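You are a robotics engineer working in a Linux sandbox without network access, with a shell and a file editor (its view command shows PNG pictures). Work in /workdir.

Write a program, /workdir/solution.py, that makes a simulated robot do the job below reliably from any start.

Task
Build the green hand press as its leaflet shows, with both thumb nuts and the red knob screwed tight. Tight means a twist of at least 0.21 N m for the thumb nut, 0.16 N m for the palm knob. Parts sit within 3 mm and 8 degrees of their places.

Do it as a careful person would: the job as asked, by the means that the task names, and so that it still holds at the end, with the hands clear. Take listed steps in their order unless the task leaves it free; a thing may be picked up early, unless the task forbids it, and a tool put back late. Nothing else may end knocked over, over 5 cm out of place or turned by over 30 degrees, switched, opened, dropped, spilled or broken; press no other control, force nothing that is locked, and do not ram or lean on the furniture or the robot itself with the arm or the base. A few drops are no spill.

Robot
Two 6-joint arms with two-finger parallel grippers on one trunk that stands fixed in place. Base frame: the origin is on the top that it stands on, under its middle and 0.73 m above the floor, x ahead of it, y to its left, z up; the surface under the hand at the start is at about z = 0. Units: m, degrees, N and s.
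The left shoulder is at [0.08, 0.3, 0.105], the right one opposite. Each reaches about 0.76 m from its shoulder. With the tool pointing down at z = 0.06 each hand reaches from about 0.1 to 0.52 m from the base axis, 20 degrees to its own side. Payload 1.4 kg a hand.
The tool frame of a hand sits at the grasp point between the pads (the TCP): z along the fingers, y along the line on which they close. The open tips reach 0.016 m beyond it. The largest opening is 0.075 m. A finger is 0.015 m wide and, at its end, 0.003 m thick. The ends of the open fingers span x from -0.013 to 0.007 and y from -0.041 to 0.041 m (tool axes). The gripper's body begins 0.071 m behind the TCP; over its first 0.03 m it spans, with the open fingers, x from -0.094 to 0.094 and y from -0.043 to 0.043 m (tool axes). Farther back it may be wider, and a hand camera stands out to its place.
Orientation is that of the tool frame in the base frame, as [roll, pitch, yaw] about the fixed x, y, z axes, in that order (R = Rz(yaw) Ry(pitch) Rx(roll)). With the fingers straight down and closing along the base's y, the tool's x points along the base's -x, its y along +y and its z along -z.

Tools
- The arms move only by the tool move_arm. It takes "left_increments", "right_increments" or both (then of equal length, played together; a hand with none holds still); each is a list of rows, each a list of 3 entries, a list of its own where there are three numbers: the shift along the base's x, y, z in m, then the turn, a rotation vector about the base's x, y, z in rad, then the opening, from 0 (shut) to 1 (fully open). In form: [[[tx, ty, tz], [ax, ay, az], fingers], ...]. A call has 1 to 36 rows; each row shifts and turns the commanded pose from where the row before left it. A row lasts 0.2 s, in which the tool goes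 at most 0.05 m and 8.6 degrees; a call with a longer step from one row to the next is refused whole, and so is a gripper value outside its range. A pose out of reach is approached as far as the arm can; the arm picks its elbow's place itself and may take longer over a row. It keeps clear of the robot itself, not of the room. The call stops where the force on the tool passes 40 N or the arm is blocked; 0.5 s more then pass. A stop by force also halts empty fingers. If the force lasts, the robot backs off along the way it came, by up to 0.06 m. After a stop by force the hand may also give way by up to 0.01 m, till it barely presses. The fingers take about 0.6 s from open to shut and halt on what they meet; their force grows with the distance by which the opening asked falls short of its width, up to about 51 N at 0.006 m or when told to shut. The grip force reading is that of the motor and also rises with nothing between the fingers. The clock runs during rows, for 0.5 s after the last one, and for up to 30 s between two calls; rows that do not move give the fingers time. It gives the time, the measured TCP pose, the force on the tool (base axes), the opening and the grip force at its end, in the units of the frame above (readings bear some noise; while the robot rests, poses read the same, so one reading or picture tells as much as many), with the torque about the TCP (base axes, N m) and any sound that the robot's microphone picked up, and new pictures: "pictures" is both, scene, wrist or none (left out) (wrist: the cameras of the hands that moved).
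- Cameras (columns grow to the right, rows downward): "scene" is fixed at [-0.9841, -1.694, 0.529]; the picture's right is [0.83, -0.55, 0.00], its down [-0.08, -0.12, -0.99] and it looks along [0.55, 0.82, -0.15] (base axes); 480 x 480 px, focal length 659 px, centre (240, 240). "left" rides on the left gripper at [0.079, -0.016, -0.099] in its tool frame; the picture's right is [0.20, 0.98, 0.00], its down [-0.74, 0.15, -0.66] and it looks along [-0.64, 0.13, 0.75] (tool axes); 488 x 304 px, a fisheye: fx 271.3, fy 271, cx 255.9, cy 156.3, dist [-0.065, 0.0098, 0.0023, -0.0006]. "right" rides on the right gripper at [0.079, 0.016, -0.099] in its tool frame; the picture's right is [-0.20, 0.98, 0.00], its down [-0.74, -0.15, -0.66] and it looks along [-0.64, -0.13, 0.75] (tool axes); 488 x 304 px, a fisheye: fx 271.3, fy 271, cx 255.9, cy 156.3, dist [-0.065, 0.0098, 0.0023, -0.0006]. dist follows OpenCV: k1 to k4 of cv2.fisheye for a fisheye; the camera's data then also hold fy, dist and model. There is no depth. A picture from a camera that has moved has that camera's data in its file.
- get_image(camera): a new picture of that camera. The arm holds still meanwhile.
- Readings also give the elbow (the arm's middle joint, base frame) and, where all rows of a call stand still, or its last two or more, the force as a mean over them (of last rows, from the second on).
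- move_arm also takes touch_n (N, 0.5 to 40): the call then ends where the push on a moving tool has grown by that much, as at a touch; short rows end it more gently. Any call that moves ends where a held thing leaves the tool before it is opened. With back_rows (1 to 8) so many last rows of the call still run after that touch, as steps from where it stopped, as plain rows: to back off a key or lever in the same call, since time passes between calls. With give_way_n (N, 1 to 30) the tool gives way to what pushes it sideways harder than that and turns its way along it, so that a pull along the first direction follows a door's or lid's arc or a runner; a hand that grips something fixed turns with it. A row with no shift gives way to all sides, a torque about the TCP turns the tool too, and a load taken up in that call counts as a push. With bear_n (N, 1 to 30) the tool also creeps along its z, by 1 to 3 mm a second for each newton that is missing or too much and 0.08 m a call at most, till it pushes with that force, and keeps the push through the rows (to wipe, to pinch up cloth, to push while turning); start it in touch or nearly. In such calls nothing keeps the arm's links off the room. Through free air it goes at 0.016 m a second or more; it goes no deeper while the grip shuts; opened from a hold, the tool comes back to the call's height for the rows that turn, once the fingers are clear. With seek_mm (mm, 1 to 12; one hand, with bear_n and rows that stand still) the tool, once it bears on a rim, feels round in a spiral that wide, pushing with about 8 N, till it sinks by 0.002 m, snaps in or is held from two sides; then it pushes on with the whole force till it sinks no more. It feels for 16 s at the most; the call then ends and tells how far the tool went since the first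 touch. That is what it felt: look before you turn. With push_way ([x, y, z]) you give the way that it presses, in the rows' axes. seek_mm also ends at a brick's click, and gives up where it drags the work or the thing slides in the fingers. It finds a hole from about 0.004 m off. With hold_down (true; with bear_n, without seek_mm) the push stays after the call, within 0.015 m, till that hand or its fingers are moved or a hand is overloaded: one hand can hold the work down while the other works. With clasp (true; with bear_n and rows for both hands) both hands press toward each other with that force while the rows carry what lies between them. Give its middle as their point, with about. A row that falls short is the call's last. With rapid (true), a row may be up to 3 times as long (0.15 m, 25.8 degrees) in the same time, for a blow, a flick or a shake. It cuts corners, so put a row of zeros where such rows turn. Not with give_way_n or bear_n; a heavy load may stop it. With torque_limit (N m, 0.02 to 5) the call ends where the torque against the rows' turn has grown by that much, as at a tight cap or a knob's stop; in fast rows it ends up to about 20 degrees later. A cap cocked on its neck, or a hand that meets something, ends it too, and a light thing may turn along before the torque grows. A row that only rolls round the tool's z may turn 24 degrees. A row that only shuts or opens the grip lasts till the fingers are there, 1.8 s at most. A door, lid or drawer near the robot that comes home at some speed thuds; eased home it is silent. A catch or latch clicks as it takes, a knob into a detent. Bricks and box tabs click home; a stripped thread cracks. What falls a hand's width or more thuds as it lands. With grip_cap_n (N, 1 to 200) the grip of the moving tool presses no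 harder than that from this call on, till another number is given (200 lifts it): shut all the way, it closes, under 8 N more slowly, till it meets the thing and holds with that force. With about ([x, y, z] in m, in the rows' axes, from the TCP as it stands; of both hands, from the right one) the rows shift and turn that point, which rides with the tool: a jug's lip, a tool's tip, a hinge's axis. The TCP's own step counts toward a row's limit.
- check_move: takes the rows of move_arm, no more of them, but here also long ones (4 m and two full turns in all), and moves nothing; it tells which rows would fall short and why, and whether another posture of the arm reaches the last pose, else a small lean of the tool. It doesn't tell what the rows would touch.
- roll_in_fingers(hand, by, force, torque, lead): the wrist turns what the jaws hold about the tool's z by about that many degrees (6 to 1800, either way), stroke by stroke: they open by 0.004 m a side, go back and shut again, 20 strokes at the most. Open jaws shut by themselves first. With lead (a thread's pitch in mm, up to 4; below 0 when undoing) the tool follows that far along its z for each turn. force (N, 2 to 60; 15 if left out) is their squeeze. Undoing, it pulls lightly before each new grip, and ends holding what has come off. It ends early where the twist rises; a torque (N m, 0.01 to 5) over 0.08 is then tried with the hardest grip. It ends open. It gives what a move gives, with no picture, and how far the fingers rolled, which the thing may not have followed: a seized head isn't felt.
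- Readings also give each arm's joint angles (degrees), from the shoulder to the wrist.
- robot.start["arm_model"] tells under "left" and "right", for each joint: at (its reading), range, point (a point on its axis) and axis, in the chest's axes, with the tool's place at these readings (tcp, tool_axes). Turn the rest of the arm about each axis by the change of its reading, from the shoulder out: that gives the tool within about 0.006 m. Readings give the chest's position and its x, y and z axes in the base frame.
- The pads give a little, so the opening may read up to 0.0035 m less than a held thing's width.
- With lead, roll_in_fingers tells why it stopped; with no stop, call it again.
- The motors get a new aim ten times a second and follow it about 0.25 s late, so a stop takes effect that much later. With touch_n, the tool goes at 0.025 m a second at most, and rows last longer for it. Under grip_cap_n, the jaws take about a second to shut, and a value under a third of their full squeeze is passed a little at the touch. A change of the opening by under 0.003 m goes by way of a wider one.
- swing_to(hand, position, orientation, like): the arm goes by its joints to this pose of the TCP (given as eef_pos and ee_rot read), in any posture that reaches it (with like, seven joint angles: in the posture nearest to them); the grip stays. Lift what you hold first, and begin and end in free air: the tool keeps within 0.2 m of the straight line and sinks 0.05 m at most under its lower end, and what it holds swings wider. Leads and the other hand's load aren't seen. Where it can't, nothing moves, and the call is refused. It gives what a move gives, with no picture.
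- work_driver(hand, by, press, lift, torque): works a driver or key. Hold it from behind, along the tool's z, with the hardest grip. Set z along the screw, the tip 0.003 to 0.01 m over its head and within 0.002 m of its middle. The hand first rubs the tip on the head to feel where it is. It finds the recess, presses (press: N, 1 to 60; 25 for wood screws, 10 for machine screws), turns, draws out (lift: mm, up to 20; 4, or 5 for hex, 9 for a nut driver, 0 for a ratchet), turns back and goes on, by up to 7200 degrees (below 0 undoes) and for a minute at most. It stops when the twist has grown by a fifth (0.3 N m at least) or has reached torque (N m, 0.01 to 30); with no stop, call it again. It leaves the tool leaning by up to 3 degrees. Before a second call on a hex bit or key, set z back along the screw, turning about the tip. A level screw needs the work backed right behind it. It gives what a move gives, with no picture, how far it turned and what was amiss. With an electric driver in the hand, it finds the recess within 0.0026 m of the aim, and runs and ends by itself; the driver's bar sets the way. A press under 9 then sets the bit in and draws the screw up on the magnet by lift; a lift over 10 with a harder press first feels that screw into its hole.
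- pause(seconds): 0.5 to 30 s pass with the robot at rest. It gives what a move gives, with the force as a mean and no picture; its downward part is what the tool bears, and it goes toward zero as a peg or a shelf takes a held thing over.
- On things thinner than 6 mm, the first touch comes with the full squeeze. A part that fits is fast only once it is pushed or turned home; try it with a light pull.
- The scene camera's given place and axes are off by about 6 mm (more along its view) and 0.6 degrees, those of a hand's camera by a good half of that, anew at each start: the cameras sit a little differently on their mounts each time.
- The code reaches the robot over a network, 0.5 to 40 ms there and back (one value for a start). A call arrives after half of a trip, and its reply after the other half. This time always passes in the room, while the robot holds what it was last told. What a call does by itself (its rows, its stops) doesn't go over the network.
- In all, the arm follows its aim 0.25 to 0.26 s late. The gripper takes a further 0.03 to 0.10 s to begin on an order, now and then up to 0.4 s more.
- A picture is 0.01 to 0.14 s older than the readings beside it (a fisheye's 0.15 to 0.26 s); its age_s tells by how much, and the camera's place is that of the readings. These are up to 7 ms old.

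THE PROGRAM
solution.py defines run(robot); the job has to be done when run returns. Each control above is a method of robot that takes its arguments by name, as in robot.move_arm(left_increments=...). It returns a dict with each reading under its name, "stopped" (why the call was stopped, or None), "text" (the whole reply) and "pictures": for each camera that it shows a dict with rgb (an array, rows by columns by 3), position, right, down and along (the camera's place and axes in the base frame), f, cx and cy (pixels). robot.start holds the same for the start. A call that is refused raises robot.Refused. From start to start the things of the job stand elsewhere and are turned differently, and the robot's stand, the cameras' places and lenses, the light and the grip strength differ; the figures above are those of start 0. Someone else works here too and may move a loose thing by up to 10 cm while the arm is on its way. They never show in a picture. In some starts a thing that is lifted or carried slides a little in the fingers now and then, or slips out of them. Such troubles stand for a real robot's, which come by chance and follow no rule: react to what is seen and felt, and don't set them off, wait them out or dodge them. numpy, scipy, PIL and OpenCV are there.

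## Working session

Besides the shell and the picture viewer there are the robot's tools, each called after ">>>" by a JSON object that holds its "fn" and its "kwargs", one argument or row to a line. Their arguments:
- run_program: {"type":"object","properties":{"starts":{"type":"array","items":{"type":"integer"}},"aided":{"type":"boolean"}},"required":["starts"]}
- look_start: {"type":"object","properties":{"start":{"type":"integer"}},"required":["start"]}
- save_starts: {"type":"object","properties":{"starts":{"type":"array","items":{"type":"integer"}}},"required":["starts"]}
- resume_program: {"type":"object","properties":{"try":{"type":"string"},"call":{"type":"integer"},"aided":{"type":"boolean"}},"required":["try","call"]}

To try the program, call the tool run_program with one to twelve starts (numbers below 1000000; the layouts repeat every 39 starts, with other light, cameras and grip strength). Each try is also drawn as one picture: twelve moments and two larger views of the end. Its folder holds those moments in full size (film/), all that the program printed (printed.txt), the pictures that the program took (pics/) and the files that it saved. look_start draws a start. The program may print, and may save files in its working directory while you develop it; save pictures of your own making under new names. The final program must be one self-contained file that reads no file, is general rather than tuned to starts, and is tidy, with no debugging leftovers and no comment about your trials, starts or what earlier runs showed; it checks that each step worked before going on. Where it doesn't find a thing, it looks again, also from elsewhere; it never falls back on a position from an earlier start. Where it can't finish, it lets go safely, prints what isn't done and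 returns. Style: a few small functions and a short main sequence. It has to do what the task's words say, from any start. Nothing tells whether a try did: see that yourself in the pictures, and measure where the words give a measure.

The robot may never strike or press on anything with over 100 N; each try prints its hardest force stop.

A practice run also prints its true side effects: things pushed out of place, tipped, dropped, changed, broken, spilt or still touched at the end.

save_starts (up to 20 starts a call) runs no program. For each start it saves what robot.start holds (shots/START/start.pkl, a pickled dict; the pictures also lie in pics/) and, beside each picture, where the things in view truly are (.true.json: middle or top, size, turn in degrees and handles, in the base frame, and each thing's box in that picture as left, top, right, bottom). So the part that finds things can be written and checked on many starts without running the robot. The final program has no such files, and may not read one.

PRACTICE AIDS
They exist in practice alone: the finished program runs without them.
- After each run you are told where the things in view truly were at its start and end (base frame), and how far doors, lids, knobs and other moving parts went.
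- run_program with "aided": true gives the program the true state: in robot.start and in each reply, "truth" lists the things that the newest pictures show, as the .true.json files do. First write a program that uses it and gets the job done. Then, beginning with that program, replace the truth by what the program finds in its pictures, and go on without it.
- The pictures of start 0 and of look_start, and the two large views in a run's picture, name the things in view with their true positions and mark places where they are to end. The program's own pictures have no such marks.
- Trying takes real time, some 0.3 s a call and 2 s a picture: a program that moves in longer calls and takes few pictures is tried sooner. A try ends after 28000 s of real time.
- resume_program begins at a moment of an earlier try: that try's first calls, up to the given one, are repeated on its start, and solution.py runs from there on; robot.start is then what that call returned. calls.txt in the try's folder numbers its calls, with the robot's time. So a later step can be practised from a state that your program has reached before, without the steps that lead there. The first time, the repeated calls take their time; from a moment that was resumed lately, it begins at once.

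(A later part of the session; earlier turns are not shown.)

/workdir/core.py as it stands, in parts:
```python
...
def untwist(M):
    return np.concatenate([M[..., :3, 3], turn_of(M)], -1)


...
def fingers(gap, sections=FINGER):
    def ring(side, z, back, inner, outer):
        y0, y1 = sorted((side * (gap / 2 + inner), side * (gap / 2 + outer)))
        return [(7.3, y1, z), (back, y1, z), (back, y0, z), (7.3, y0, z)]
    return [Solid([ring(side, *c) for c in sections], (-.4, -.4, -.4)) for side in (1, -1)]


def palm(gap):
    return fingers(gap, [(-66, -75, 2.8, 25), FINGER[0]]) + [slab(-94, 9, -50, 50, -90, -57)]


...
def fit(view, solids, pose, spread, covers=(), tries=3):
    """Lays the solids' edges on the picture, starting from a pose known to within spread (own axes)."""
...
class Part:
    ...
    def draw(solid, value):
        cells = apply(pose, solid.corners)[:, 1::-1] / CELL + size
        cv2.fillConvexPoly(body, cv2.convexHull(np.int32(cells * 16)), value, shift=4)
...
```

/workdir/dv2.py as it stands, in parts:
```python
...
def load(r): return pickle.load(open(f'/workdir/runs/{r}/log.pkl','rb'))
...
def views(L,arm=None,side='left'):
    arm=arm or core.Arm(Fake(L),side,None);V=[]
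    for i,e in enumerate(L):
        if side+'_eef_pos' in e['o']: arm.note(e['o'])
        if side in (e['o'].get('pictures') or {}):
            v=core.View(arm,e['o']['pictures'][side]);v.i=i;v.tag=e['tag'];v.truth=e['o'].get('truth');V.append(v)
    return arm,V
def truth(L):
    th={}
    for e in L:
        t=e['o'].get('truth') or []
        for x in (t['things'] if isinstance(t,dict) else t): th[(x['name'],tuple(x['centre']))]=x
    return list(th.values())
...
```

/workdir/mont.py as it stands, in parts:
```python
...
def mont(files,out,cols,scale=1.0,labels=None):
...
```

```bash
cd /workdir; cat src/10_geom.py src/20_kin.py src/30_view.py
```

```text
"""Builds the hand press with the left hand, guided by its camera.

Lengths are in mm and angles in rad; poses are 4 x 4 matrices.
"""
from dataclasses import dataclass

import cv2
import numpy as np
from numpy.linalg import inv, norm
from scipy.optimize import least_squares
from scipy.spatial.transform import Rotation

DEG = np.pi / 180


class Trouble(Exception):
    """A step did not work."""


# ---------------------------------------------------------------- poses and solids

def frame(R=np.eye(3), p=(0, 0, 0)):
    M = np.zeros(np.broadcast_shapes(np.shape(R)[:-2], np.shape(p)[:-1]) + (4, 4))
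    M[..., :3, :3], M[..., :3, 3], M[..., 3, 3] = R, p, 1
    return M


def turn(w):
    return Rotation.from_rotvec(np.reshape(w, (-1, 3))).as_matrix().reshape(np.shape(w)[:-1] + (3, 3))


def turn_of(M):
    return Rotation.from_matrix(M[..., :3, :3].reshape(-1, 3, 3)).as_rotvec().reshape(M.shape[:-2] + (3,))


def twist(x):
    return frame(turn(x[..., 3:]), x[..., :3])


def untwist(M):
    return np.concatenate([M[..., :3, 3], turn_of(M)], -1)


def at(x=0, y=0, z=0, yaw=0):
    return frame(turn([0, 0, yaw]), (x, y, z))


def apply(M, points):
    return points @ np.swapaxes(M[..., :3, :3], -1, -2) + M[..., None, :3, 3]


def unit(v):
    return v / (norm(v, axis=-1, keepdims=True) + 1e-12)


def pointing(yaw, pitch=0, roll=0):
    """Tool axes: fingers down, camera looking along yaw, tips swung that way by pitch."""
    return Rotation.from_euler('ZYX', [yaw, -pitch, roll]).as_matrix() @ np.diag([-1., 1, -1])


class Solid:
    """A convex body lofted through rings of corners, lowest first; one ring alone is a rim."""

    def __init__(self, rings, tint=(0, 0, 0)):
        V = np.array(rings, float)
        W = np.roll(V, -1, 1)
        up = np.broadcast_to([0, 0, 1.], V[:1].shape)
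        side = unit(np.cross(W[1:] - V[:-1], V[1:] - W[:-1]))
        faces = np.concatenate([-up if len(V) > 1 else up, side, up])

        def join(*arrays):
            return np.concatenate([a.reshape(-1, 3) for a in arrays])
        self.tint, self.rim, self.corners = tint, len(V) == 1, join(V)
        self.starts, self.ends = join(V, V[:-1]), join(W, V[1:])
        self.beside = join(faces[:-1], np.roll(side, 1, 1)), join(faces[1:], side)
        self.sharp = ((self.beside[0] * self.beside[1]).sum(1) < 0.6) | self.rim
        self.normals = join(side, -up[:, 0], up[:, 0])
        self.offsets = (self.normals * join(V[:-1], V[0, 0], V[-1, 0])).sum(1)

    def hides(self, points, eye, margin):
        if self.rim:
            return np.zeros(len(points), bool)
        f = points @ self.normals.T - self.offsets - margin
        g = eye @ self.normals.T - self.offsets - margin
        with np.errstate(all='ignore'):
            t = f / (f - g)
        enters = np.where(f > 0, np.where(g > 0, 2, t), 0).max(1)
        leaves = np.where((g > 0) & (f <= 0), t, 1).min(1)
        return enters < leaves


def rod(x, y, profile, tint=(0, 0, 0), sides=24):
    """profile: (height, radius) pairs."""
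    a = np.arange(sides) * 2 * np.pi / sides
    return Solid([np.c_[x + r * np.cos(a), y + r * np.sin(a), z + 0 * a] for z, r in profile], tint)


def box(a, b, profile, tint=(0, 0, 0)):
    """Half sizes a and b; profile: (height, inset) pairs."""
    return Solid([[(i * (a - c), j * (b - c), z) for i, j in ((1, 1), (-1, 1), (-1, -1), (1, -1))]
                  for z, c in profile], tint)


def slab(x0, x1, y0, y1, z0, z1):
    return Solid([[(x1, y1, z), (x0, y1, z), (x0, y0, z), (x1, y0, z)] for z in (z0, z1)])


def distance(bodies, points, far=90):
    """How far each point is from the nearest of the (solids, pose) bodies, up to far."""
    flat = points.reshape(-1, 3)
    nearest = np.full(len(flat), float(far))
    for solids, pose in bodies:
        corners = apply(pose, np.concatenate([s.corners for s in solids]))
        near = ((flat > corners.min(0) - far) & (flat < corners.max(0) + far)).all(1)
        local = apply(inv(pose), flat[near])
        for s in solids:
            if not s.rim and near.any():
                nearest[near] = np.minimum(nearest[near], (s.normals @ local.T - s.offsets[:, None]).max(0))
    return nearest.reshape(points.shape[:-1])


# ---------------------------------------------------------------- the arm's geometry

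class Chain:
    """Kinematics of one arm; joint angles may come in batches."""

    def __init__(self, start, side):
        model = start['arm_model'][side]
        live = [i for i, axis in enumerate(model['axis']) if any(axis)]
        chest = frame(np.transpose(start['chest axes']), np.multiply(start['chest position'], 1000))
        self.points = apply(chest, np.array(model['point'])[live] * 1000)
        axes = unit(np.array(model['axis'])[live])
        sense = np.sign(axes.sum(1))                    # the two arms count some joints in opposite ways
        self.axes = axes * sense[:, None] @ chest[:3, :3].T
        self.home = np.array(model['at'])[live] * sense * DEG
        self.low, self.high = np.sort(np.array(model['range'])[live].T * sense * DEG, axis=0)
        self.home_tool = chest @ frame(np.transpose(model['tool_axes']), np.multiply(model['tcp'], 1000))

    def links(self, q):
        """Joint points, joint axes and the tool's pose."""
        M, points, axes = np.eye(4), [], []
        for k, (p, a) in enumerate(zip(self.points, self.axes)):
            R = turn(a * (q[..., k, None] - self.home[k]))
            M = M @ frame(R, p - R @ p)
            points.append(M[..., :3, :3] @ p + M[..., :3, 3])
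            axes.append(M[..., :3, :3] @ a)
        return np.stack(points, -2), np.stack(axes, -2), M @ self.home_tool

    def tool(self, q):
        return self.links(q)[2]

    def guess(self, goal):
        """A posture from which solve converges."""
        x, y = np.moveaxis(goal[..., :2, 3] - self.points[0, :2], -1, 0)
        q = np.broadcast_to(self.home, x.shape + (6,)).copy()
        q[..., 0] = np.arctan2(y, x)
        heading = np.arctan2(-goal[..., 0, 1], goal[..., 1, 1])
        q[..., 5] = (heading - q[..., 0] + np.pi) % (2 * np.pi) - np.pi
        return q

    def solve(self, goal, q, low, high, tip=np.zeros(3)):
        """Joint angles for a tool pose, and the angle and length by which they miss it.

        At a joint's limit the tool leans, and the tip (in tool axes) keeps its place.
        """
        for _ in range(12):
            q = np.clip(q, low, high)
            points, axes, tool = self.links(q)
            here = tool[..., :3, :3] @ tip + tool[..., :3, 3]
            miss = np.concatenate([goal[..., :3, :3] @ tip + goal[..., :3, 3] - here,
                                   20 * turn_of(goal @ inv(tool))], -1)
            J = np.concatenate([np.cross(axes, here[..., None, :] - points), 20 * axes], -1)
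            step = np.linalg.solve(J @ np.swapaxes(J, -1, -2) + 0.1 * np.eye(6), J @ miss[..., None])[..., 0]
            J = J * ~(((q >= high) & (step > 0)) | ((q <= low) & (step < 0)))[..., None]
            step = np.linalg.solve(J @ np.swapaxes(J, -1, -2) + 0.1 * np.eye(6), J @ miss[..., None])[..., 0]
            q = q + step / np.maximum(1, abs(step).max(-1, keepdims=True) / 0.4)
        return np.clip(q, low, high), norm(miss[..., 3:], axis=-1) / 20, norm(miss[..., :3], axis=-1)


def hand_balls(gap, side):
    """Balls (x, y, z, radius) that cover the hand, in tool axes."""
    finger = [(14.3, 1.7, (5.5, 0.5, -5)), (5, 3, (4, -4, -12)), (-6, 4, (3, -5, -13, -21)), (-18, 5.5, (2, -9, -20, -31)),
              (-32, 8.5, (-1, -14, -27, -40)), (-53, 12, (-4, -24, -44, -64, -80))]
    balls = [(x, s * (gap / 2 + r), z, r) for z, r, xs in finger for x in xs for s in (1, -1)]
    balls += [(x, y, -76, 16) for x in (-6, -30, -54, -78) for y in (-30, -10, 10, 30)]
    balls += [(-44, 0, z, 31) for z in (-110, -145, -180)]
    y = -16 if side == 'left' else 16
    balls += [(-15 + 100 * t, y * t, -115 + 10 * t, 8) for t in (.15, .3, .45, .6, .75)] + [(85, y, -105, 18)]
    return np.array(balls, float)


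def arm_balls(points, axes):
    """Centres and radii of balls that cover the upper arm, the forearm and the wrist."""
    t = np.linspace(0, 1, 6)[:, None]
    shoulder, elbow, wrist, cross = (points[..., k, None, :] for k in (1, 2, 3, 4))
    centres = [shoulder + t * (elbow - shoulder), elbow + t[1:] * (wrist - elbow), cross + 18 * axes[..., 4, None, :]]
    return np.concatenate(centres, -2), np.array([48, 46, 36, 36, 48, 54, 44, 36, 36, 36, 44, 44.])


# ---------------------------------------------------------------- pictures and model fitting

FINGER = [(-42, -55, 2.8, 19.2), (-11.5, -29.5, 1, 7.6), (16, -5.4, 0.1, 2.7)]   # z, back edge, inner and outer face


def fingers(gap, sections=FINGER):
    def ring(side, z, back, inner, outer):
        y0, y1 = sorted((side * (gap / 2 + inner), side * (gap / 2 + outer)))
        return [(7.3, y1, z), (back, y1, z), (back, y0, z), (7.3, y0, z)]
    return [Solid([ring(side, *c) for c in sections], (-.4, -.4, -.4)) for side in (1, -1)]


def palm(gap):
    return fingers(gap, [(-66, -75, 2.8, 25), FINGER[0]]) + [slab(-94, 9, -50, 50, -90, -57)]


class Lens:
    def __init__(self, picture):
        self.focal, self.centre = np.array([picture['f'], picture['fy']]), np.array([picture['cx'], picture['cy']])
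        self.bend, self.size = np.array(picture['dist'], float), np.array(picture['rgb'].shape[1::-1])

    def project(self, points):
        r = np.hypot(points[..., 0], points[..., 1])
        t = np.minimum(np.arctan2(r, points[..., 2]), 1.5)
        scale = t * np.polyval(np.r_[self.bend[::-1], 1], t * t) / np.maximum(r, 1e-9)
        return self.centre + self.focal * scale[..., None] * points[..., :2]

    def shows(self, pixels, border=4):
        return ((pixels > border) & (pixels < self.size - 1 - border)).all(-1)


def camera_pose(picture):
    axes = Rotation.from_matrix(np.transpose([picture['right'], picture['down'], picture['along']]))
    return frame(axes.as_matrix(), np.multiply(picture['position'], 1000))


class View:
    """One picture of a hand camera, with the joint readings that go with it."""

    def __init__(self, arm, picture):
        self.arm, self.lens, self.rgb, self.gap = arm, Lens(picture), picture['rgb'], arm.gap
        self.image = cv2.GaussianBlur(self.rgb.astype(np.float32), (0, 0), 0.6)
        self.readings = arm.readings_for(camera_pose(picture) @ inv(arm.given_mount))

    @property
    def tool(self):
        return self.arm.chain.tool(self.readings + self.arm.offsets)

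    @property
    def pose(self):
        return self.tool @ self.arm.mount

    @property
    def hand(self):
        return fingers(self.gap, FINGER[::2]) + palm(self.gap), self.tool

    def pixels(self, points):
        return self.lens.project(apply(inv(self.pose), points))

    def mask(self, bodies):
        """The pixels that the bodies cover."""
        mask = np.zeros(self.rgb.shape[:2], np.uint8)
        for solids, pose in bodies:
            for s in solids:
                along = np.linspace(s.starts, s.ends, 5).reshape(-1, 3)
                cv2.fillConvexPoly(mask, cv2.convexHull(np.int32(self.pixels(apply(pose, along)))), 1)
        return mask

    def colours(self, table):
        """A mask for each colour, told by how its hue differs from the table's; and one of usable pixels."""
        logs = np.log(cv2.GaussianBlur(self.image, (0, 0), 0.6) + 4)
        u, v = logs[..., 0] - logs[..., 1] - table[0], logs[..., 1] - logs[..., 2] - table[1]
        usable = cv2.dilate(self.mask([self.hand]) | (self.image.max(2) < 3), np.ones((9, 9), np.uint8)) == 0
        wood = (abs(u - 0.3 * v) < 0.09) & (v > -0.11) & (v < 0.25) & usable
        level = logs[..., 1] - (cv2.GaussianBlur(logs[..., 1] * wood, (0, 0), 12) + 1e-3 * np.median(logs[..., 1])) / (
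            cv2.GaussianBlur(np.float32(wood), (0, 0), 12) + 1e-3)
        grey = (u > -0.36) & (u < -0.09) & (v > -0.5) & (v < -0.13)
        return dict(usable=usable, table=wood, green=(u < -0.36) & (v > -0.24), yellow=(v > 0.35) & (u < 0.22),
                    red=(u > 0.4) & (v < 0.12), blue=v < -0.47, steel=grey & (level > -0.1), black=grey & (level < -0.1))


def visible_edges(lens, solids, M, covers):
    """Points on the edges that a camera sees of solids at M (camera axes), about one to three pixels."""
    eye, found = inv(M)[:3, 3], []
    for s in solids:
        facing = [((eye - s.starts) * n).sum(1) > 0 for n in s.beside]
        rim = facing[0] != facing[1]
        k = np.nonzero(rim | (facing[0] & s.sharp))[0]
        length = norm(lens.project(apply(M, s.starts[k])) - lens.project(apply(M, s.ends[k])), axis=1) / 3
        count = np.maximum(length, 1).astype(int)
        k, n = np.repeat(k, count), np.repeat(count, count)
        share = (np.arange(len(k)) - np.repeat(np.cumsum(count) - count, count) + 0.5) / n
        way = s.ends[k] - s.starts[k]
        found.append((s.starts[k] + way * share[:, None], unit(way), s.beside[0][k] + s.beside[1][k],
                      rim[k, None] * np.array(s.tint), np.minimum(np.repeat(length, count) / n, 1)))
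    edges = [np.concatenate(column) for column in zip(*found)]
    seen = lens.shows(lens.project(apply(M, edges[0])))
    for others, N, margin in [(solids, M, -0.15)] + covers:
        points, eye = apply(inv(N) @ M, edges[0]), inv(N)[:3, 3]
        for s in others:
            seen &= ~s.hides(points, eye, margin)
    return [column[seen] for column in edges]


def match_edges(view, edges, M, reach):
    """Finds each edge point in the picture, within reach pixels: its pixel, its normal and a weight."""
    points, ways, outward, tints, weights = edges
    here, ahead, outside = (view.lens.project(apply(M, points + d)) for d in (0, 0.1 * ways, 0.1 * outward))
    along = unit(ahead - here)
    across = np.c_[-along[:, 1], along[:, 0]]
    across *= np.where(((outside - here) * across).sum(1) < 0, -1, 1)[:, None]
    steps = np.arange(-reach - 1.5, reach + 1.51, 0.5)
    lines = here[:, None] + across[:, None] * steps[:, None]
    profile = sum(cv2.remap(view.image, np.float32(lines + a * along[:, None]), None, cv2.INTER_CUBIC,
                            borderMode=cv2.BORDER_REPLICATE) for a in (-1, 0, 1)) / 3
    slope, steps = norm(profile[:, 2:] - profile[:, :-2], axis=2), steps[2:-2]
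    before, middle, after = slope[:, :-2], slope[:, 1:-1], slope[:, 2:]
    hue = (np.log(np.maximum(profile, 0) + 8) * tints[:, None]).sum(2)
    leaves_hue = np.clip((hue[:, :-4] - hue[:, 4:]) / 0.1, 0.15, 1)
    score = ((middle >= before) & (middle >= after)) * leaves_hue * np.sqrt(middle) * np.exp(-0.85 * (steps / reach) ** 2)
    best = np.arange(len(points)), score.argmax(1)
    before, middle, after = before[best], middle[best], after[best]
    shift = steps[best[1]] + 0.25 * (before - after) / np.minimum(before - 2 * middle + after, -1e-6)
    return here + across * shift[:, None], across, (score[best] > 0) * np.clip((middle - 2) / 10, 0, 1) * weights


@dataclass
class Fit:
    view: View
    M: np.ndarray           # the body in camera axes
    firmness: np.ndarray    # how firmly the edges fix each of the six ways it can move
    quality: float          # the share of its visible edges that lie on edges of the picture
    size: float             # how many edge points were visible

    @property
    def pose(self):
        return self.view.pose @ self.M


def fit(view, solids, pose, spread, covers=(), tries=3):
    """Lays the solids' edges on the picture, starting from a pose known to within spread (own axes)."""
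    camera = inv(view.pose)
    covers = [(others, camera @ N, 1.5) for others, N in covers]
    expected, prior, rng = camera @ pose, np.diag(1 / np.square(spread)), np.random.default_rng(0)

    def settle(M, reaches):
        for reach in reaches:
            edges = visible_edges(view.lens, solids, M, covers)
            if len(edges[0]) < 10:
                return Fit(view, expected, np.zeros((6, 6)), 0, 0)
            points, (targets, across, weights) = edges[0], match_edges(view, edges, M, reach)
            for _ in range(4):
                here = view.lens.project(apply(M, points))
                miss = ((here - targets) * across).sum(1)
                g = ((view.lens.project(apply(M, points + 0.01 * np.eye(3)[:, None])) - here) * across).sum(2).T / 0.01
                J, w = np.c_[g, np.cross(points, g)], weights / (1 + (5 * miss / reach) ** 2) ** 1.5
                H = J.T @ (J * w[:, None])
                M = M @ twist(-np.linalg.solve(H + prior, J.T @ (w * miss) + prior @ untwist(inv(expected) @ M)))
        return Fit(view, M, H, (weights * (abs(miss) < 0.7)).sum() / edges[4].sum(), edges[4].sum())

    best = settle(expected, (8, 6, 4, 3, 2, 2))
    for k in range(tries):
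        jolt = rng.normal(size=6) * np.minimum(spread, [2, 2, 2, .015, .015, .015])
        other = settle(best.M @ twist(jolt), (5, 3, 2, 2)) if k else settle(expected, (3, 2, 2, 2))
        best = max(best, other, key=lambda f: f.quality)
    return best
```

```bash
cd /workdir; cat src/40_parts.py src/50_arm.py
```

```text
# ---------------------------------------------------------------- the kit

TINTS = dict(green=(-1, 1, 0), yellow=(0, 1, -1), blue=(-1, 0, 1), red=(1, -1, 0), black=(-1, 0, .5), steel=(0, 0, 0))


@dataclass(eq=False)
class Kind:
    """A sort of part. Its origin is the middle of its underside, and its length runs along x."""
    name: str
    colour: str
    level: float        # the height at which its outline shows from above
    solids: list
    round: bool = False

    def __post_init__(self):
        self.solids[0].tint = TINTS[self.colour]


def rims(z, *holes):
    return [rod(x, 0, [(z, r)]) for x, r in holes]


BASE = Kind('base', 'green', 17, [box(79.6, 39.5, [(0, 1.7), (1.7, 0), (16.7, 0), (18.4, 1.7)])]
            + [rod(x, y, [(18.4, 5.3), (20.85, 5.3)], (1, -1, 0), 6) for x in (-68, 68) for y in (-30.1, 30.1)]
            + [rod(x, 0, [(18.4, 3), (23, 3), (29, 1.8)]) for x in (-25, 25)]
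            + [rod(x, 0, [(18.4, 7), (94.6, 7), (96, 5.6)]) for x in (-55, 55)]
            + [rod(x, 0, [(96, 3.85), (119.6, 3.85), (121, 2.45)]) for x in (-55, 55)])
DIE = Kind('die', 'yellow', 14, [box(34, 18, [(0, 0), (16, 0)])] + rims(16, (-25, 3.4), (25, 3.4)))
SPRING = Kind('spring', 'blue', 25, [rod(0, 0, [(0, 9.4), (50, 9.4)])] + rims(50, (0, 7.5)), True)
RAM = Kind('ram', 'steel', 24, [box(70, 16, [(10, 0), (24, 0)]), box(24, 14, [(0, 0), (10, 0)]),
                                rod(0, 0, [(24, 6), (76.5, 6), (77.5, 5)]), rod(0, 0, [(77.5, 3.87), (88, 3.87), (89, 2.9)])]
           + rims(24, (-55, 7.35), (55, 7.35)))
COLLAR = Kind('collar', 'yellow', 10, [rod(0, 0, [(0, 12), (12, 12)])] + rims(12, (0, 7.6)), True)
BRIDGE = Kind('bridge', 'green', 11, [box(70, 14, [(0, 0), (12, 0)])] + rims(12, (-55, 4.5), (0, 6.75), (55, 4.5)))
NUT = Kind('thumb nut', 'black', 10, [rod(0, 0, [(0, 13.8), (14, 13.8)])] + rims(14, (0, 4.3)), True)
KNOB = Kind('knob', 'red', 20, [rod(0, 0, [(12, 19.5), (24, 19.5), (27, 16), (29, 8)]), rod(0, 0, [(0, 12), (12, 12)])], True)


@dataclass(eq=False)
class Part:
    kind: Kind
    pose: np.ndarray

    @property
    def body(self):
        return self.kind.solids, self.pose


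# ---------------------------------------------------------------- finding things on the table

TABLE = np.array([(-20, -320), (740, 900)])     # the corners of the region that is searched
CELL = 2.5


def grid(corners, z, cell=CELL):
    x, y = np.meshgrid(*(np.arange(a, b, cell) for a, b in np.transpose(corners)), indexing='ij')
    return np.stack([x, y, z + 0 * x], -1)


def from_above(views, table, points, *colours):
    """For each colour, the share of the views that show it at each point; and where any view shows the point."""
    counts = 0
    for view in views:
        masks, pixels = view.colours(table), np.float32(view.pixels(points))
        layers = np.float32(np.stack([masks[c] & masks['usable'] for c in ('usable',) + colours], -1))
        sharpness = (300 / norm(points - view.pose[:3, 3], axis=-1, keepdims=True)) ** 3
        counts = counts + cv2.remap(layers, pixels, None, cv2.INTER_LINEAR) * sharpness
    return *np.moveaxis(counts[..., 1:] / (counts[..., :1] + 1e-6), -1, 0), counts[..., 0] > 0.02


def stencils(kind, pose):
    """The cells that the part's body covers from above, and a band round them."""
    size = int(norm(kind.solids[0].corners[:, :2], axis=1).max() / CELL) + 6
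    body = np.zeros((2 * size + 1, 2 * size + 1), np.uint8)

    def draw(solid, value):
        cells = apply(pose, solid.corners)[:, 1::-1] / CELL + size
        cv2.fillConvexPoly(body, cv2.convexHull(np.int32(cells * 16)), value, shift=4)
    draw(kind.solids[0], 1)
    away = cv2.distanceTransform(1 - body, cv2.DIST_L2, 5) * CELL
    core, band = cv2.distanceTransform(body, cv2.DIST_L2, 5) > 1, (away > 3) & (away < 11)
    for solid in kind.solids:
        if solid.rim and kind is not SPRING:
            draw(solid, 0)
    core = core & (body > 0)
    return np.float32(core / core.sum()), np.float32(band / band.sum())


def candidates(kind, views, table, corners=TABLE, least=0.5):
    """Places where something of the kind's colour and outline lies on bare table, best first."""
    points = grid(corners, kind.level)
    own, bare, seen = from_above(views, table, points, kind.colour, 'table')
    inside, outside = np.float32((2 * own - 1) * seen), np.float32((bare - own) * seen)
    yaws = [0] if kind.round else np.arange(0, 180, 5) * DEG
    scores = np.array([sum(cv2.filter2D(evidence, -1, stencil, borderType=cv2.BORDER_CONSTANT) / 2
                           for evidence, stencil in zip((inside, outside), stencils(kind, at(yaw=yaw)))) for yaw in yaws])
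    best, found = scores.max(0), []
    while best.max() > least:
        i, j = np.unravel_index(best.argmax(), best.shape)
        found.append((best[i, j], at(*points[i, j, :2], 0, yaws[scores[:, i, j].argmax()])))
        best[distance([(kind.solids[:1], found[-1][1])], points) < 12] = 0
    return found


def table_colour(views):
    """The hue of the table, as the logarithms of red over green and green over blue."""
    points = grid([(150, 0), (450, 400)], 0, 6)
    rgb = np.concatenate([cv2.remap(v.image, np.float32(v.pixels(points)), None, cv2.INTER_NEAREST) for v in views])
    hues = -np.diff(np.log(rgb + 4), axis=-1).reshape(-1, 2)
    return np.median(hues[(hues > 0.1).all(1)], axis=0)


# ---------------------------------------------------------------- calibration

def calibrate(arm, finger_fits, base_fits):
    """Sets the arm's joint offsets and its camera's mount so that the fits agree; returns the base's pose."""
    def scales(fits, jitter):
        spreads = [inv(f.firmness + 1e-3 * np.eye(6)) + np.diag(np.square(jitter)) for f in fits]
        return inv(np.linalg.cholesky(spreads)), inv([f.M for f in fits])

    hand_scales, hands = scales(finger_fits, [.2, .2, .2, .003, .003, .003])
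    base_scales, bases = scales(base_fits, [.8, .8, .8, .004, .004, .004])
    readings, first = np.array([f.view.readings for f in base_fits]), base_fits[0].pose
    spread = np.array([2.5 * DEG] * 6 + [3.5] * 3 + [0.5 * DEG] * 3 + [100, 100, 1])

    def unpack(x):
        x = x * spread
        yaw = np.arctan2(first[1, 0], first[0, 0]) + x[14]
        return x[:6], arm.given_mount @ twist(x[6:12]), at(*first[:2, 3] + x[12:14], 0, yaw)

    def misses(x):
        offsets, mount, base = unpack(x)
        cameras = arm.chain.tool(readings + offsets) @ mount
        return np.r_[x, (hand_scales @ untwist(hands @ inv(mount))[..., None]).ravel(),
                     (base_scales @ untwist(bases @ inv(cameras) @ base)[..., None]).ravel()]

    x = least_squares(misses, np.zeros(15), loss='soft_l1').x
    arm.offsets, arm.mount, base = unpack(least_squares(misses, x, loss='cauchy', f_scale=2).x)
    return base


# ---------------------------------------------------------------- moving an arm

TUCKED = np.array([0, -30, 105, 70, 0, 0]) * DEG     # high over the table; the wrist's swing is from its home


class Arm:
    """One arm. Its joint angles q are the readings plus the offsets found by calibration."""

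    def __init__(self, robot, side, room):
        self.robot, self.side, self.room = robot, side, room
        self.chain = Chain(robot.start, side)
        self.offsets, self.readings = np.zeros(6), self.chain.home
        self.aim = self.note(robot.start)
        self.mount = self.given_mount = inv(self.aim) @ camera_pose(robot.start['pictures'][side])
        self.opening, self.load = 75., None

    @property
    def q(self):
        return self.readings + self.offsets

    @property
    def tool(self):
        return self.chain.tool(self.q)

    def readings_for(self, pose):
        return self.chain.solve(pose, self.readings, self.chain.low - 0.1, self.chain.high + 0.1)[0]

    def note(self, reply):
        """Takes in a reply; returns the tool's pose as read."""
        axes = Rotation.from_euler('xyz', reply[self.side + '_ee_rot'], degrees=True).as_matrix()
        pose = frame(axes, np.multiply(reply[self.side + '_eef_pos'], 1000))
        self.reply, self.readings = reply, self.readings_for(pose)
        self.gap, self.force = reply[self.side + '_finger_gap'] * 1000, np.array(reply[self.side + '_force'])
        return pose

    def look(self):
        self.note(self.robot.pause(seconds=0.5))
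        return View(self, self.robot.get_image(camera=self.side)['pictures'][self.side])

    def solve(self, goal, q=None, tip=np.zeros(3)):
        spare = np.array([3, 3, 6, 0.3, 5, 2]) * DEG
        low, high = self.chain.low + self.offsets + spare, self.chain.high + self.offsets - spare
        q = self.chain.guess(goal) if q is None else np.broadcast_to(q, goal.shape[:-2] + (6,))
        return self.chain.solve(goal, q, low, high, tip)

    def outline(self):
        """Boxes round the hand and the limbs, for the other arm to keep clear of."""
        points, axes, tool = self.chain.links(self.q)
        hand = hand_balls(self.gap, self.side)
        limbs, radii = arm_balls(points, axes)
        groups = (apply(tool, hand[:, :3]), hand[:, 3:]), (limbs[:6], radii[:6, None]), (limbs[6:], radii[6:, None])
        return [slab(*np.c_[(c - r).min(0), (c + r).max(0)].ravel()) for c, r in groups]

    def clearance(self, q, bodies, gap=None, load=None):
        """The least room between the arm in posture q, with its load's points, and the bodies or itself."""
        points, axes, tool = self.chain.links(q)
        hand = hand_balls(self.opening if gap is None else gap, self.side)
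        if load is not None:
            hand = np.r_[hand, np.c_[load, np.full(len(load), 2)]]
        centres, (limbs, radii) = apply(tool, hand[:, :3]), arm_balls(points, axes)
        room = distance(bodies, np.concatenate([centres, limbs[..., 2:, :]], -2)) - np.r_[hand[:, 3], radii[2:]]
        own = norm(centres[..., None, :] - limbs[..., None, :8, :], axis=-1) - hand[:, 3:] - radii[:8]
        return np.minimum(room.min(-1), own.min((-1, -2)))

    def follow(self, path, stride=35, nudge=False, **options):
        """Moves along a path of postures; returns why it stopped early, or None.

        A nudge shifts the aim by the path's steps, which keeps the lag that friction leaves.
        """
        poses = self.chain.tool(path)
        steps = np.maximum(norm(np.diff(poses[:, :3, 3], axis=0), axis=1),
                           280 * norm(turn_of(poses[1:] @ inv(poses[:-1])), axis=1))
        way = np.r_[0, np.cumsum(steps + 1e-6)]
        marks = np.linspace(0, way[-1], int(way[-1] / stride) + 2)
        poses = self.chain.tool(np.transpose([np.interp(marks, way, joint) for joint in path.T]) - self.offsets)
        if not nudge:
            poses[0] = self.aim
        shifts, turns = np.diff(poses[:, :3, 3], axis=0), turn_of(poses[1:] @ inv(poses[:-1]))
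        for i in range(0, len(shifts), 36):
            stop = self.send(shifts[i:i + 36], turns[i:i + 36], **options)
            if stop:
                return stop

    def send(self, shifts, turns, **options):
        rows = [[(s / 1000).tolist(), w.tolist(), self.opening / 75] for s, w in zip(shifts, turns)]
        reply = self.robot.move_arm(**{self.side + '_increments': rows}, pictures='none', **options)
        reached = self.note(reply)
        stop = reply['stopped'] or next((key for key in reply if 'out of reach' in key), None)
        for s, w in zip(shifts, turns):
            self.aim = frame(turn(w) @ self.aim[:3, :3], self.aim[:3, 3] + s)
        if stop:
            self.aim = reached
        return stop

    def straight(self, goal, tip=np.zeros(3), **options):
        """Moves the tool along a line."""
        here, t = self.tool, np.linspace(0, 1, 25)[:, None]
        axes = turn(t * turn_of(goal @ inv(here))) @ here[:3, :3]
        tips = (1 - t) * apply(here, tip[None]) + t * apply(goal, tip[None])
        return self.follow(self.solve(frame(axes, tips - axes @ tip), self.q, tip)[0], **options)

    def grip(self, opening, **options):
        self.opening = opening
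        self.send(np.zeros((2, 3)), np.zeros((2, 3)), **options)

    def tucked(self, q):
        return TUCKED + [q[0], 0, 0, 0, self.chain.home[4], q[5]]

    def travel(self, goal):
        """Goes to a posture through free air, over a way point near each end."""
        bodies, rng = self.room.bodies(self), np.random.default_rng(0)
        load = self.load.points() if self.load else None
        need = min(18, self.clearance(np.array([self.q, goal]), bodies, load=load).min() - 1.5)

        def line(a, b):
            return np.linspace(a, b, int(abs(b - a).max() / (1.5 * DEG)) + 2)

        def free(a, b):
            return self.clearance(line(a, b), bodies, load=load).min() > need

        def exits(q):
            ways = [q + u * (self.tucked(q) - q + rng.normal(0, 15 * DEG, 6) * (k % 2))
                    for k, u in enumerate(np.linspace(0.05, 1, 24))]
            inside = [w for w in ways if (self.chain.low < w - self.offsets).all() and (w - self.offsets < self.chain.high).all()]
            return [q] + [w for w in inside if free(q, w)]

        routes = [(self.q, goal)]
        if not free(self.q, goal):
            arrivals = exits(goal)
            routes = [(self.q, a, b, goal) for a in exits(self.q) for b in arrivals]
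            routes.sort(key=lambda r: norm(np.diff(r, axis=0) * [1, 1, 1, .6, .5, .3], axis=1).sum())
            routes = (r for r in routes if free(r[1], r[2]))
        route = next(iter(routes), None)
        if route is None:
            raise Trouble('no free way for the arm')
        for a, b in zip(route, route[1:]):
            stop = abs(b - a).max() > 1e-6 and self.follow(line(a, b))
            if stop:
                raise Trouble(f'the arm was stopped on its way: {stop}')
```

```bash
cd /workdir; cat build.sh dev/log.py dev/survey.py dv2.py det1.py mont.py
```

```text
#!/bin/bash
# build.sh [dev main]  -> solution.py ; core.py = importable core
cd /workdir
cat src/[1-8]*.py > core.py
if [ -n "$1" ]; then cat core.py dev/log.py $1 > solution.py; else cat core.py src/9*.py > solution.py; fi
python3 -m py_compile solution.py

# ---- dev logging
import pickle
LOG=[]
class Rec:
    def __init__(s,robot): s.r=robot;s.start=robot.start;s.Refused=robot.Refused;s.tag='';LOG.append(dict(tag='start',call='start',k={},o=robot.start))
    def __getattr__(s,name):
        def f(**k):
            o=getattr(s.r,name)(**k);LOG.append(dict(tag=s.tag,call=name,k=k,o=o));return o
        return f
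def save(): pickle.dump(LOG,open('log.pkl','wb'))
np.set_printoptions(precision=2,suppress=True,linewidth=200)
SURVEY=np.array([(-26,-9,106,84,146,-77),(-27,7,97,84,135,-111),(-52,-6,85,78,113,-93),(-46,-12,101,82,78,27),(-35,12,82,79,38,99),(-2,-5,109,68,43,92),(-10,-15,100,70,85,90)])*DEG
class Room0:
    def bodies(s,arm): return [([slab(-500,1000,400,900,0,900),slab(-500,1000,-900,900,-100,100)],np.eye(4)),([Solid([[(700,900,z),(x,900,z),(x,-900,z),(700,-900,z)] for z,x in((0,450),(280,640))])],np.eye(4))]
def run(robot):
    robot=Rec(robot);L=Arm(robot,'left',Room0())
    try:
        L.straight(frame(pointing(0,15*DEG),(350,300,190)))
        for g in(45,20,0): L.grip(g);L.look()
        for q in SURVEY:
            L.travel(q);robot.tag='survey';L.look();robot.tag=''
    finally: save()
import pickle,cv2,numpy as np
from mont import mont
np.set_printoptions(precision=2,suppress=True,linewidth=200)
def load(r): return pickle.load(open(f'/workdir/runs/{r}/log.pkl','rb'))
def pics(L,side='left'): return [(i,e['o']['pictures'][side]) for i,e in enumerate(L) if side in (e['o'].get('pictures') or {})]
import glob,core
class Fake:
    def __init__(s,L): s.start=L[0]['o']
SURV=['008_start0','008_start6']+[f'009_start{k}' for k in(3,5,7,9,12,13,20,21,24,34)]
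def views(L,arm=None,side='left'):
    arm=arm or core.Arm(Fake(L),side,None);V=[]
    for i,e in enumerate(L):
        if side+'_eef_pos' in e['o']: arm.note(e['o'])
        if side in (e['o'].get('pictures') or {}):
            v=core.View(arm,e['o']['pictures'][side]);v.i=i;v.tag=e['tag'];v.truth=e['o'].get('truth');V.append(v)
    return arm,V
def truth(L):
    th={}
    for e in L:
        t=e['o'].get('truth') or []
        for x in (t['things'] if isinstance(t,dict) else t): th[(x['name'],tuple(x['centre']))]=x
    return list(th.values())
def ortho(v,z=0,res=2,x=(0,700),y=(-300,850)):
    X,Y=np.meshgrid(np.arange(x[1],x[0],-res),np.arange(y[1],y[0],-res),indexing='ij')
    uv=v.lens.project(core.apply(core.inv(v.pose),np.stack([X,Y,X*0+z],-1).astype(float))).astype(np.float32)
    return cv2.remap(v.rgb,uv,None,cv2.INTER_LINEAR)
def draw(f,solids=None,covers=(),z=4,pad=12,crop=True,M=None):
    v=f.view;M=f.M if M is None else M
    e=core.visible_edges(v.lens,solids,M,[(o,core.inv(v.pose)@N,1.5) for o,N in covers]);uv=v.lens.project(core.apply(M,e[0]))
    im=cv2.resize(cv2.convertScaleAbs(v.rgb[:,:,::-1],alpha=1.3),None,fx=z,fy=z,interpolation=cv2.INTER_CUBIC)
    for p in uv: cv2.circle(im,tuple(((p+.5)*z*16-8).astype(int)),16,(255,0,255),-1,cv2.LINE_AA,4)
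    if not crop or not len(uv): return im
    a=np.maximum(uv.min(0)-pad,0).astype(int)*z;b=(uv.max(0)+pad).astype(int)*z
    return im[a[1]:b[1],a[0]:b[0]]
def sh(M):
    return np.r_[M[:3,3],core.Rotation.from_matrix(M[:3,:3]).as_euler('xyz',degrees=True)]
NAMES={'die':'brass die','ram':'press ram','bridge':'press bridge','spring':'return spring','collar':'stop collar','thumb nut':'thumb nut','knob':'palm knob'}
from dv2 import *
from core import *
import time,sys
OUT={}
for r in SURV:
    t0=time.time();L=load(r);arm,V=views(L);tr=truth(L)
    FF=[]
    for v in V[:3]:
        f=fit(v,fingers(v.gap),v.pose@(FF[-1].M if FF else inv(arm.mount)),[4,4,4,.01,.01,.01],[(palm(v.gap),v.tool)],tries=6);FF.append(f)
    print(r,'fingers',[round(float(f.quality),2) for f in FF],[untwist(arm.mount@f.M)[:3] for f in FF])
    arm.mount=inv(max(FF,key=lambda f:f.quality).M)
    S=V[4:];table=table_colour(S)
    c=candidates(BASE,S,table,least=.1);base=c[0][1];print(' base',[round(float(s),2) for s,p in c[:3]],sh(base))
    BF=[]
    for v in S:
        c=candidates(BASE,[v],table,base[:2,3]+[[-130],[130]],.25)
        if c:
            g=c[0][1]
            if g[:3,0]@base[:3,0]<0: g=g@at(yaw=np.pi)
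            f=fit(v,BASE.solids,g,[15,15,15,.06,.06,.06],[v.hand],tries=5);print('   ',round(c[0][0],2),round(f.quality,2),int(f.size),sh(f.pose))
            if f.quality>.5 and f.size>80: BF.append(f)
    if BF:
        base=calibrate(arm,FF,BF);print(' cal',arm.offsets/DEG,sh(base),time.time()-t0)
        print(np.array([sh(inv(base)@f.pose) for f in BF]))
    OUT[r]=(arm.offsets,arm.mount,base,table)
pickle.dump(OUT,open('tmp/cals.pkl','wb'))
import sys,cv2,numpy as np
def mont(files,out,cols,scale=1.0,labels=None):
    ims=[cv2.imread(f) if isinstance(f,str) else f for f in files]
    ims=[cv2.resize(i,None,fx=scale,fy=scale,interpolation=cv2.INTER_CUBIC if scale>1 else cv2.INTER_AREA) for i in ims]
    h=max(i.shape[0] for i in ims); w=max(i.shape[1] for i in ims)
    rows=(len(ims)+cols-1)//cols
    M=np.zeros((rows*h,cols*w,3),np.uint8)
    for k,i in enumerate(ims):
        M[k//cols*h:k//cols*h+i.shape[0],k%cols*w:k%cols*w+i.shape[1]]=i
        l=labels[k] if labels else (files[k][-28:] if isinstance(files[k],str) else str(k))
        cv2.putText(M,l,(k%cols*w+3,k//cols*h+14),0,0.45,(0,255,255),1)
    cv2.imwrite(out,M)
if __name__=='__main__':
    mont(sys.argv[4:],sys.argv[1],int(sys.argv[2]),float(sys.argv[3]))
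```

```bash
cd /workdir; export OMP_NUM_THREADS=1; cat > /tmp/a.py <<'E'
from dv2 import *
from core import *
L=load('008_start0');arm,V=views(L)
mont([v.rgb[:,:,::-1] for v in V[1:2]+V[3:]]+[],'tmp/a.png',3,1.0)
for t in truth(L): print(t)
print(L[3]['o']['text'])
E
PYTHONPATH=. python3 /tmp/a.py | cut -c1-400; ls runs/008_start0 runs/008_start0/film
```

```text
runs/008_start0:
calls.txt
film
film.png
log.pkl
pics
printed.txt
solution.py

runs/008_start0/film:
00_0s.png
01_6s.png
02_6s.png
03_12s.png
04_18s.png
05_18s.png
06_23s.png
07_23s.png
08_28s.png
09_34s.png
10_34s.png
11_34s.pngTraceback (most recent call last):
  File "/tmp/a.py", line 1, in <module>
    from dv2 import *
  File "/workdir/dv2.py", line 1, in <module>
    import pickle,cv2,numpy as np
ModuleNotFoundError: No module named 'cv2'
```

View /workdir/tmp/a.png

```text
The path /workdir/tmp/a.png does not exist. Please provide a valid path.
```

```bash
cd /workdir; echo $PYTHONPATH; which python3; export OMP_NUM_THREADS=1; cp /tmp/a.py a.py; python3 a.py | cut -c1-400
```

```text
/bin/python3
{'name': 'brass die', 'centre': [0.153, 0.435, 0.008], 'size': [0.068, 0.036, 0.016], 'yaw': 164.0, 'tilt': 0, 'foot_top_z': [0.0, 0.016]}
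{'name': 'press ram', 'centre': [0.458, 0.271, 0.045], 'size': [0.14, 0.032, 0.089], 'yaw': -135.0, 'tilt': 0, 'foot_top_z': [0.0, 0.089]}
{'name': 'press bridge', 'centre': [0.276, 0.117, 0.006], 'size': [0.14, 0.028, 0.012], 'yaw': 113.0, 'tilt': 0, 'foot_top_z': [0.0, 0.012]}
{'name': 'return spring', 'centre': [0.346, 0.337, 0.025], 'size': [0.019, 0.019, 0.05], 'yaw': -163.0, 'tilt': 0, 'foot_top_z': [0.0, 0.05]}
{'name': 'stop collar', 'centre': [0.358, 0.431, 0.006], 'size': [0.024, 0.024, 0.012], 'yaw': -30.0, 'tilt': 0, 'foot_top_z': [0.0, 0.012]}
{'name': 'return spring', 'centre': [0.234, 0.295, 0.025], 'size': [0.019, 0.019, 0.05], 'yaw': -34.0, 'tilt': 0, 'foot_top_z': [0.0, 0.05]}
{'name': 'stop collar', 'centre': [0.169, 0.057, 0.006], 'size': [0.024, 0.024, 0.012], 'yaw': -99.0, 'tilt': 0, 'foot_top_z': [0.0, 0.012]}
{'name': 'thumb nut', 'centre': [0.4, -0.001, 0.007], 'size': [0.028, 0.028, 0.014], 'yaw': 97.0, 'tilt': 0, 'foot_top_z': [0.0, 0.014]}
{'name': 'thumb nut', 'centre': [0.182, 0.202, 0.007], 'size': [0.028, 0.028, 0.014], 'yaw': 47.0, 'tilt': 0, 'foot_top_z': [0.0, 0.014]}
{'name': 'palm knob', 'centre': [0.334, -0.071, 0.015], 'size': [0.04, 0.04, 0.029], 'yaw': 162.0, 'tilt': 0, 'foot_top_z': [0.0, 0.029]}
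{'name': 'separator drum', 'centre': [0.455, -0.254, 0.031], 'size': [0.144, 0.08, 0.062], 'yaw': -86.0, 'tilt': 0, 'foot_top_z': [0.0, 0.062]}
{'name': 'orange rotor', 'centre': [0.273, -0.262, 0.013], 'size': [0.064, 0.064, 0.026], 'yaw': -70.0, 'tilt': 0, 'foot_top_z': [0.0, 0.026]}
{'name': 'rotor nut', 'centre': [0.243, -0.357, 0.007], 'size': [0.025, 0.025, 0.014], 'yaw': 90.0, 'tilt': 0, 'foot_top_z': [0.0, 0.014]}
{'name': 'catch cup', 'centre': [0.468, -0.482, 0.028], 'size': [0.055, 0.055, 0.055], 'yaw': 90.0, 'tilt': 0, 'foot_top_z': [0.0, 0.055]}
{'name': 'hand press leaflet', 'centre': [0.632, 0.188, 0.133], 'size': [0.42, 0.193, 0.265], 'yaw': -90.0, 'tilt': 0, 'foot_top_z': [0.0, 0.265]}
{'name': 'gate rest', 'centre': [0.238, -0.452, 0.007], 'size': [0.04, 0.036, 0.014], 'yaw': 0.0, 'tilt': 0, 'foot_top_z': [0.0, 0.014]}
{'name': 'spring separator leaflet', 'centre': [0.632, -0.422, 0.133], 'size': [0.42, 0.193, 0.265], 'yaw': -90.0, 'tilt': 0, 'foot_top_z': [0.0, 0.265]}
{'name': 'feed hopper', 'centre': [0.398, -0.587, 0.023], 'size': [0.056, 0.056, 0.046], 'yaw': 90.0, 'tilt': 0, 'foot_top_z': [0.0, 0.046]}
clock: 3.3
left_eef_pos: [0.3485, 0.2971, 0.1891]
left_ee_rot: [-179.6, 14.6, -179.6]
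left_force: [0.8, -0.6, 0.4]
left_mean force: [1.11, 0.21, 0.39]
left_wrist_torque: [-0.03, 0.0, 0.01]
left_finger_gap: 0.0451
left_finger_force: 0.1
left_joint angles: [0.3, 1.4, 0.0, 87.7, 76.3, 89.7, 0.7]
left_elbow: [0.0872, 0.3, 0.369]
right_eef_pos: [0.3997, -0.2966, 0.1307]
right_ee_rot: [179.5, 0.5, 179.5]
right_force: [0.5, -0.3, -0.1]
right_mean force: [-0.17, 0.08, 0.19]
right_wrist_torque: [0.04, -0.05, -0.02]
right_finger_gap: 0.075
right_finger_force: 0.1
right_joint angles: [0.3, 24.8, 0.0, 72.9, 81.8, 89.5, 0.7]
right_elbow: [0.1912, -0.299, 0.345]
chest position: [0.0001, 0.0001, 0.1051]
chest axes: [[1.0, 0.0, 0.0], [0.0, 1.0, 0.0], [0.0, 0.0, 1.0]]
```

View /workdir/tmp/a.png

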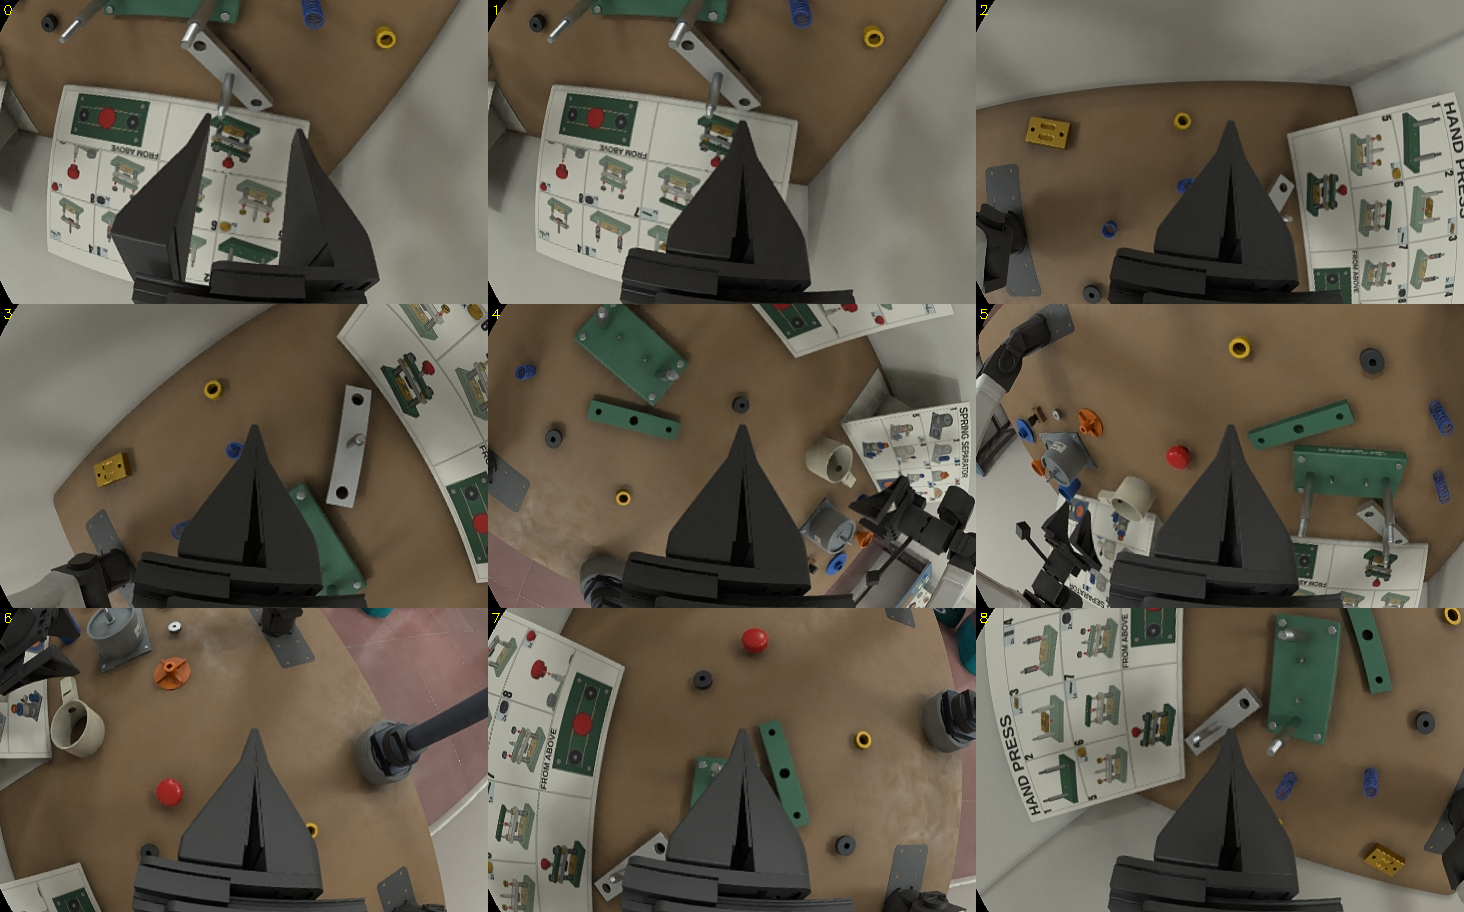

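```bash
cd /workdir; export OMP_NUM_THREADS=1; cat > a.py <<'E'
from dv2 import *
from core import *
import json
ims=[]
for r in ['009_start7','009_start13','009_start5']:
    L=load(r);arm,V=views(L)
    for v in V[:2]:
        f=fit(v,fingers(v.gap),v.tool,[4,4,4,.01,.01,.01],[(palm(v.gap),v.tool)],tries=6)
        print(r,f.quality,untwist(arm.mount@f.M))
        ims.append(draw(f,fingers(v.gap),[(palm(v.gap),v.tool)],z=2,crop=False)[150:])
mont(ims,'tmp/a.png',2,.8)
s=set()
for f in glob.glob('shots/*/pics/*true.json'):
    t=json.load(open(f))
    for x in (t['things'] if isinstance(t,dict) else t): s.add((x['name'],x.get('tilt'),tuple(x['foot_top_z'])))
for x in sorted(s): print(x)
E
python3 a.py | cut -c1-400
```

```text
009_start7 0.31058714009627086 [-0.97  0.39  7.81  0.   -0.    0.  ]
009_start7 0.3495735566990048 [-3.08  0.4  11.09  0.    0.    0.01]
009_start13 0.31319594217882474 [ 1.5  -1.47  2.88  0.   -0.    0.  ]
009_start13 0.3862817696119636 [ 0.24 -2.2   4.77 -0.    0.    0.  ]
009_start5 0.6492282433489412 [-3.34  2.13 -0.11  0.   -0.01  0.  ]
009_start5 0.7452170730382204 [-3.72  2.    0.53  0.   -0.01 -0.01]
('brass die', 0, (0.0, 0.016))
('catch cup', 0, (0.0, 0.055))
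('feed hopper', 0, (0.0, 0.046))
('gate rest', 0, (0.0, 0.014))
('hand press leaflet', 0, (0.0, 0.265))
('orange rotor', 0, (0.0, 0.026))
('palm knob', 0, (0.0, 0.029))
('press bridge', 0, (0.0, 0.012))
('press ram', 0, (0.0, 0.089))
('return spring', 0, (0.0, 0.05))
('rotor nut', 0, (0.0, 0.014))
('separator drum', 0, (0.0, 0.062))
('spring separator leaflet', 0, (0.0, 0.265))
('stop collar', 0, (0.0, 0.012))
('thumb nut', 0, (0.0, 0.014))
```

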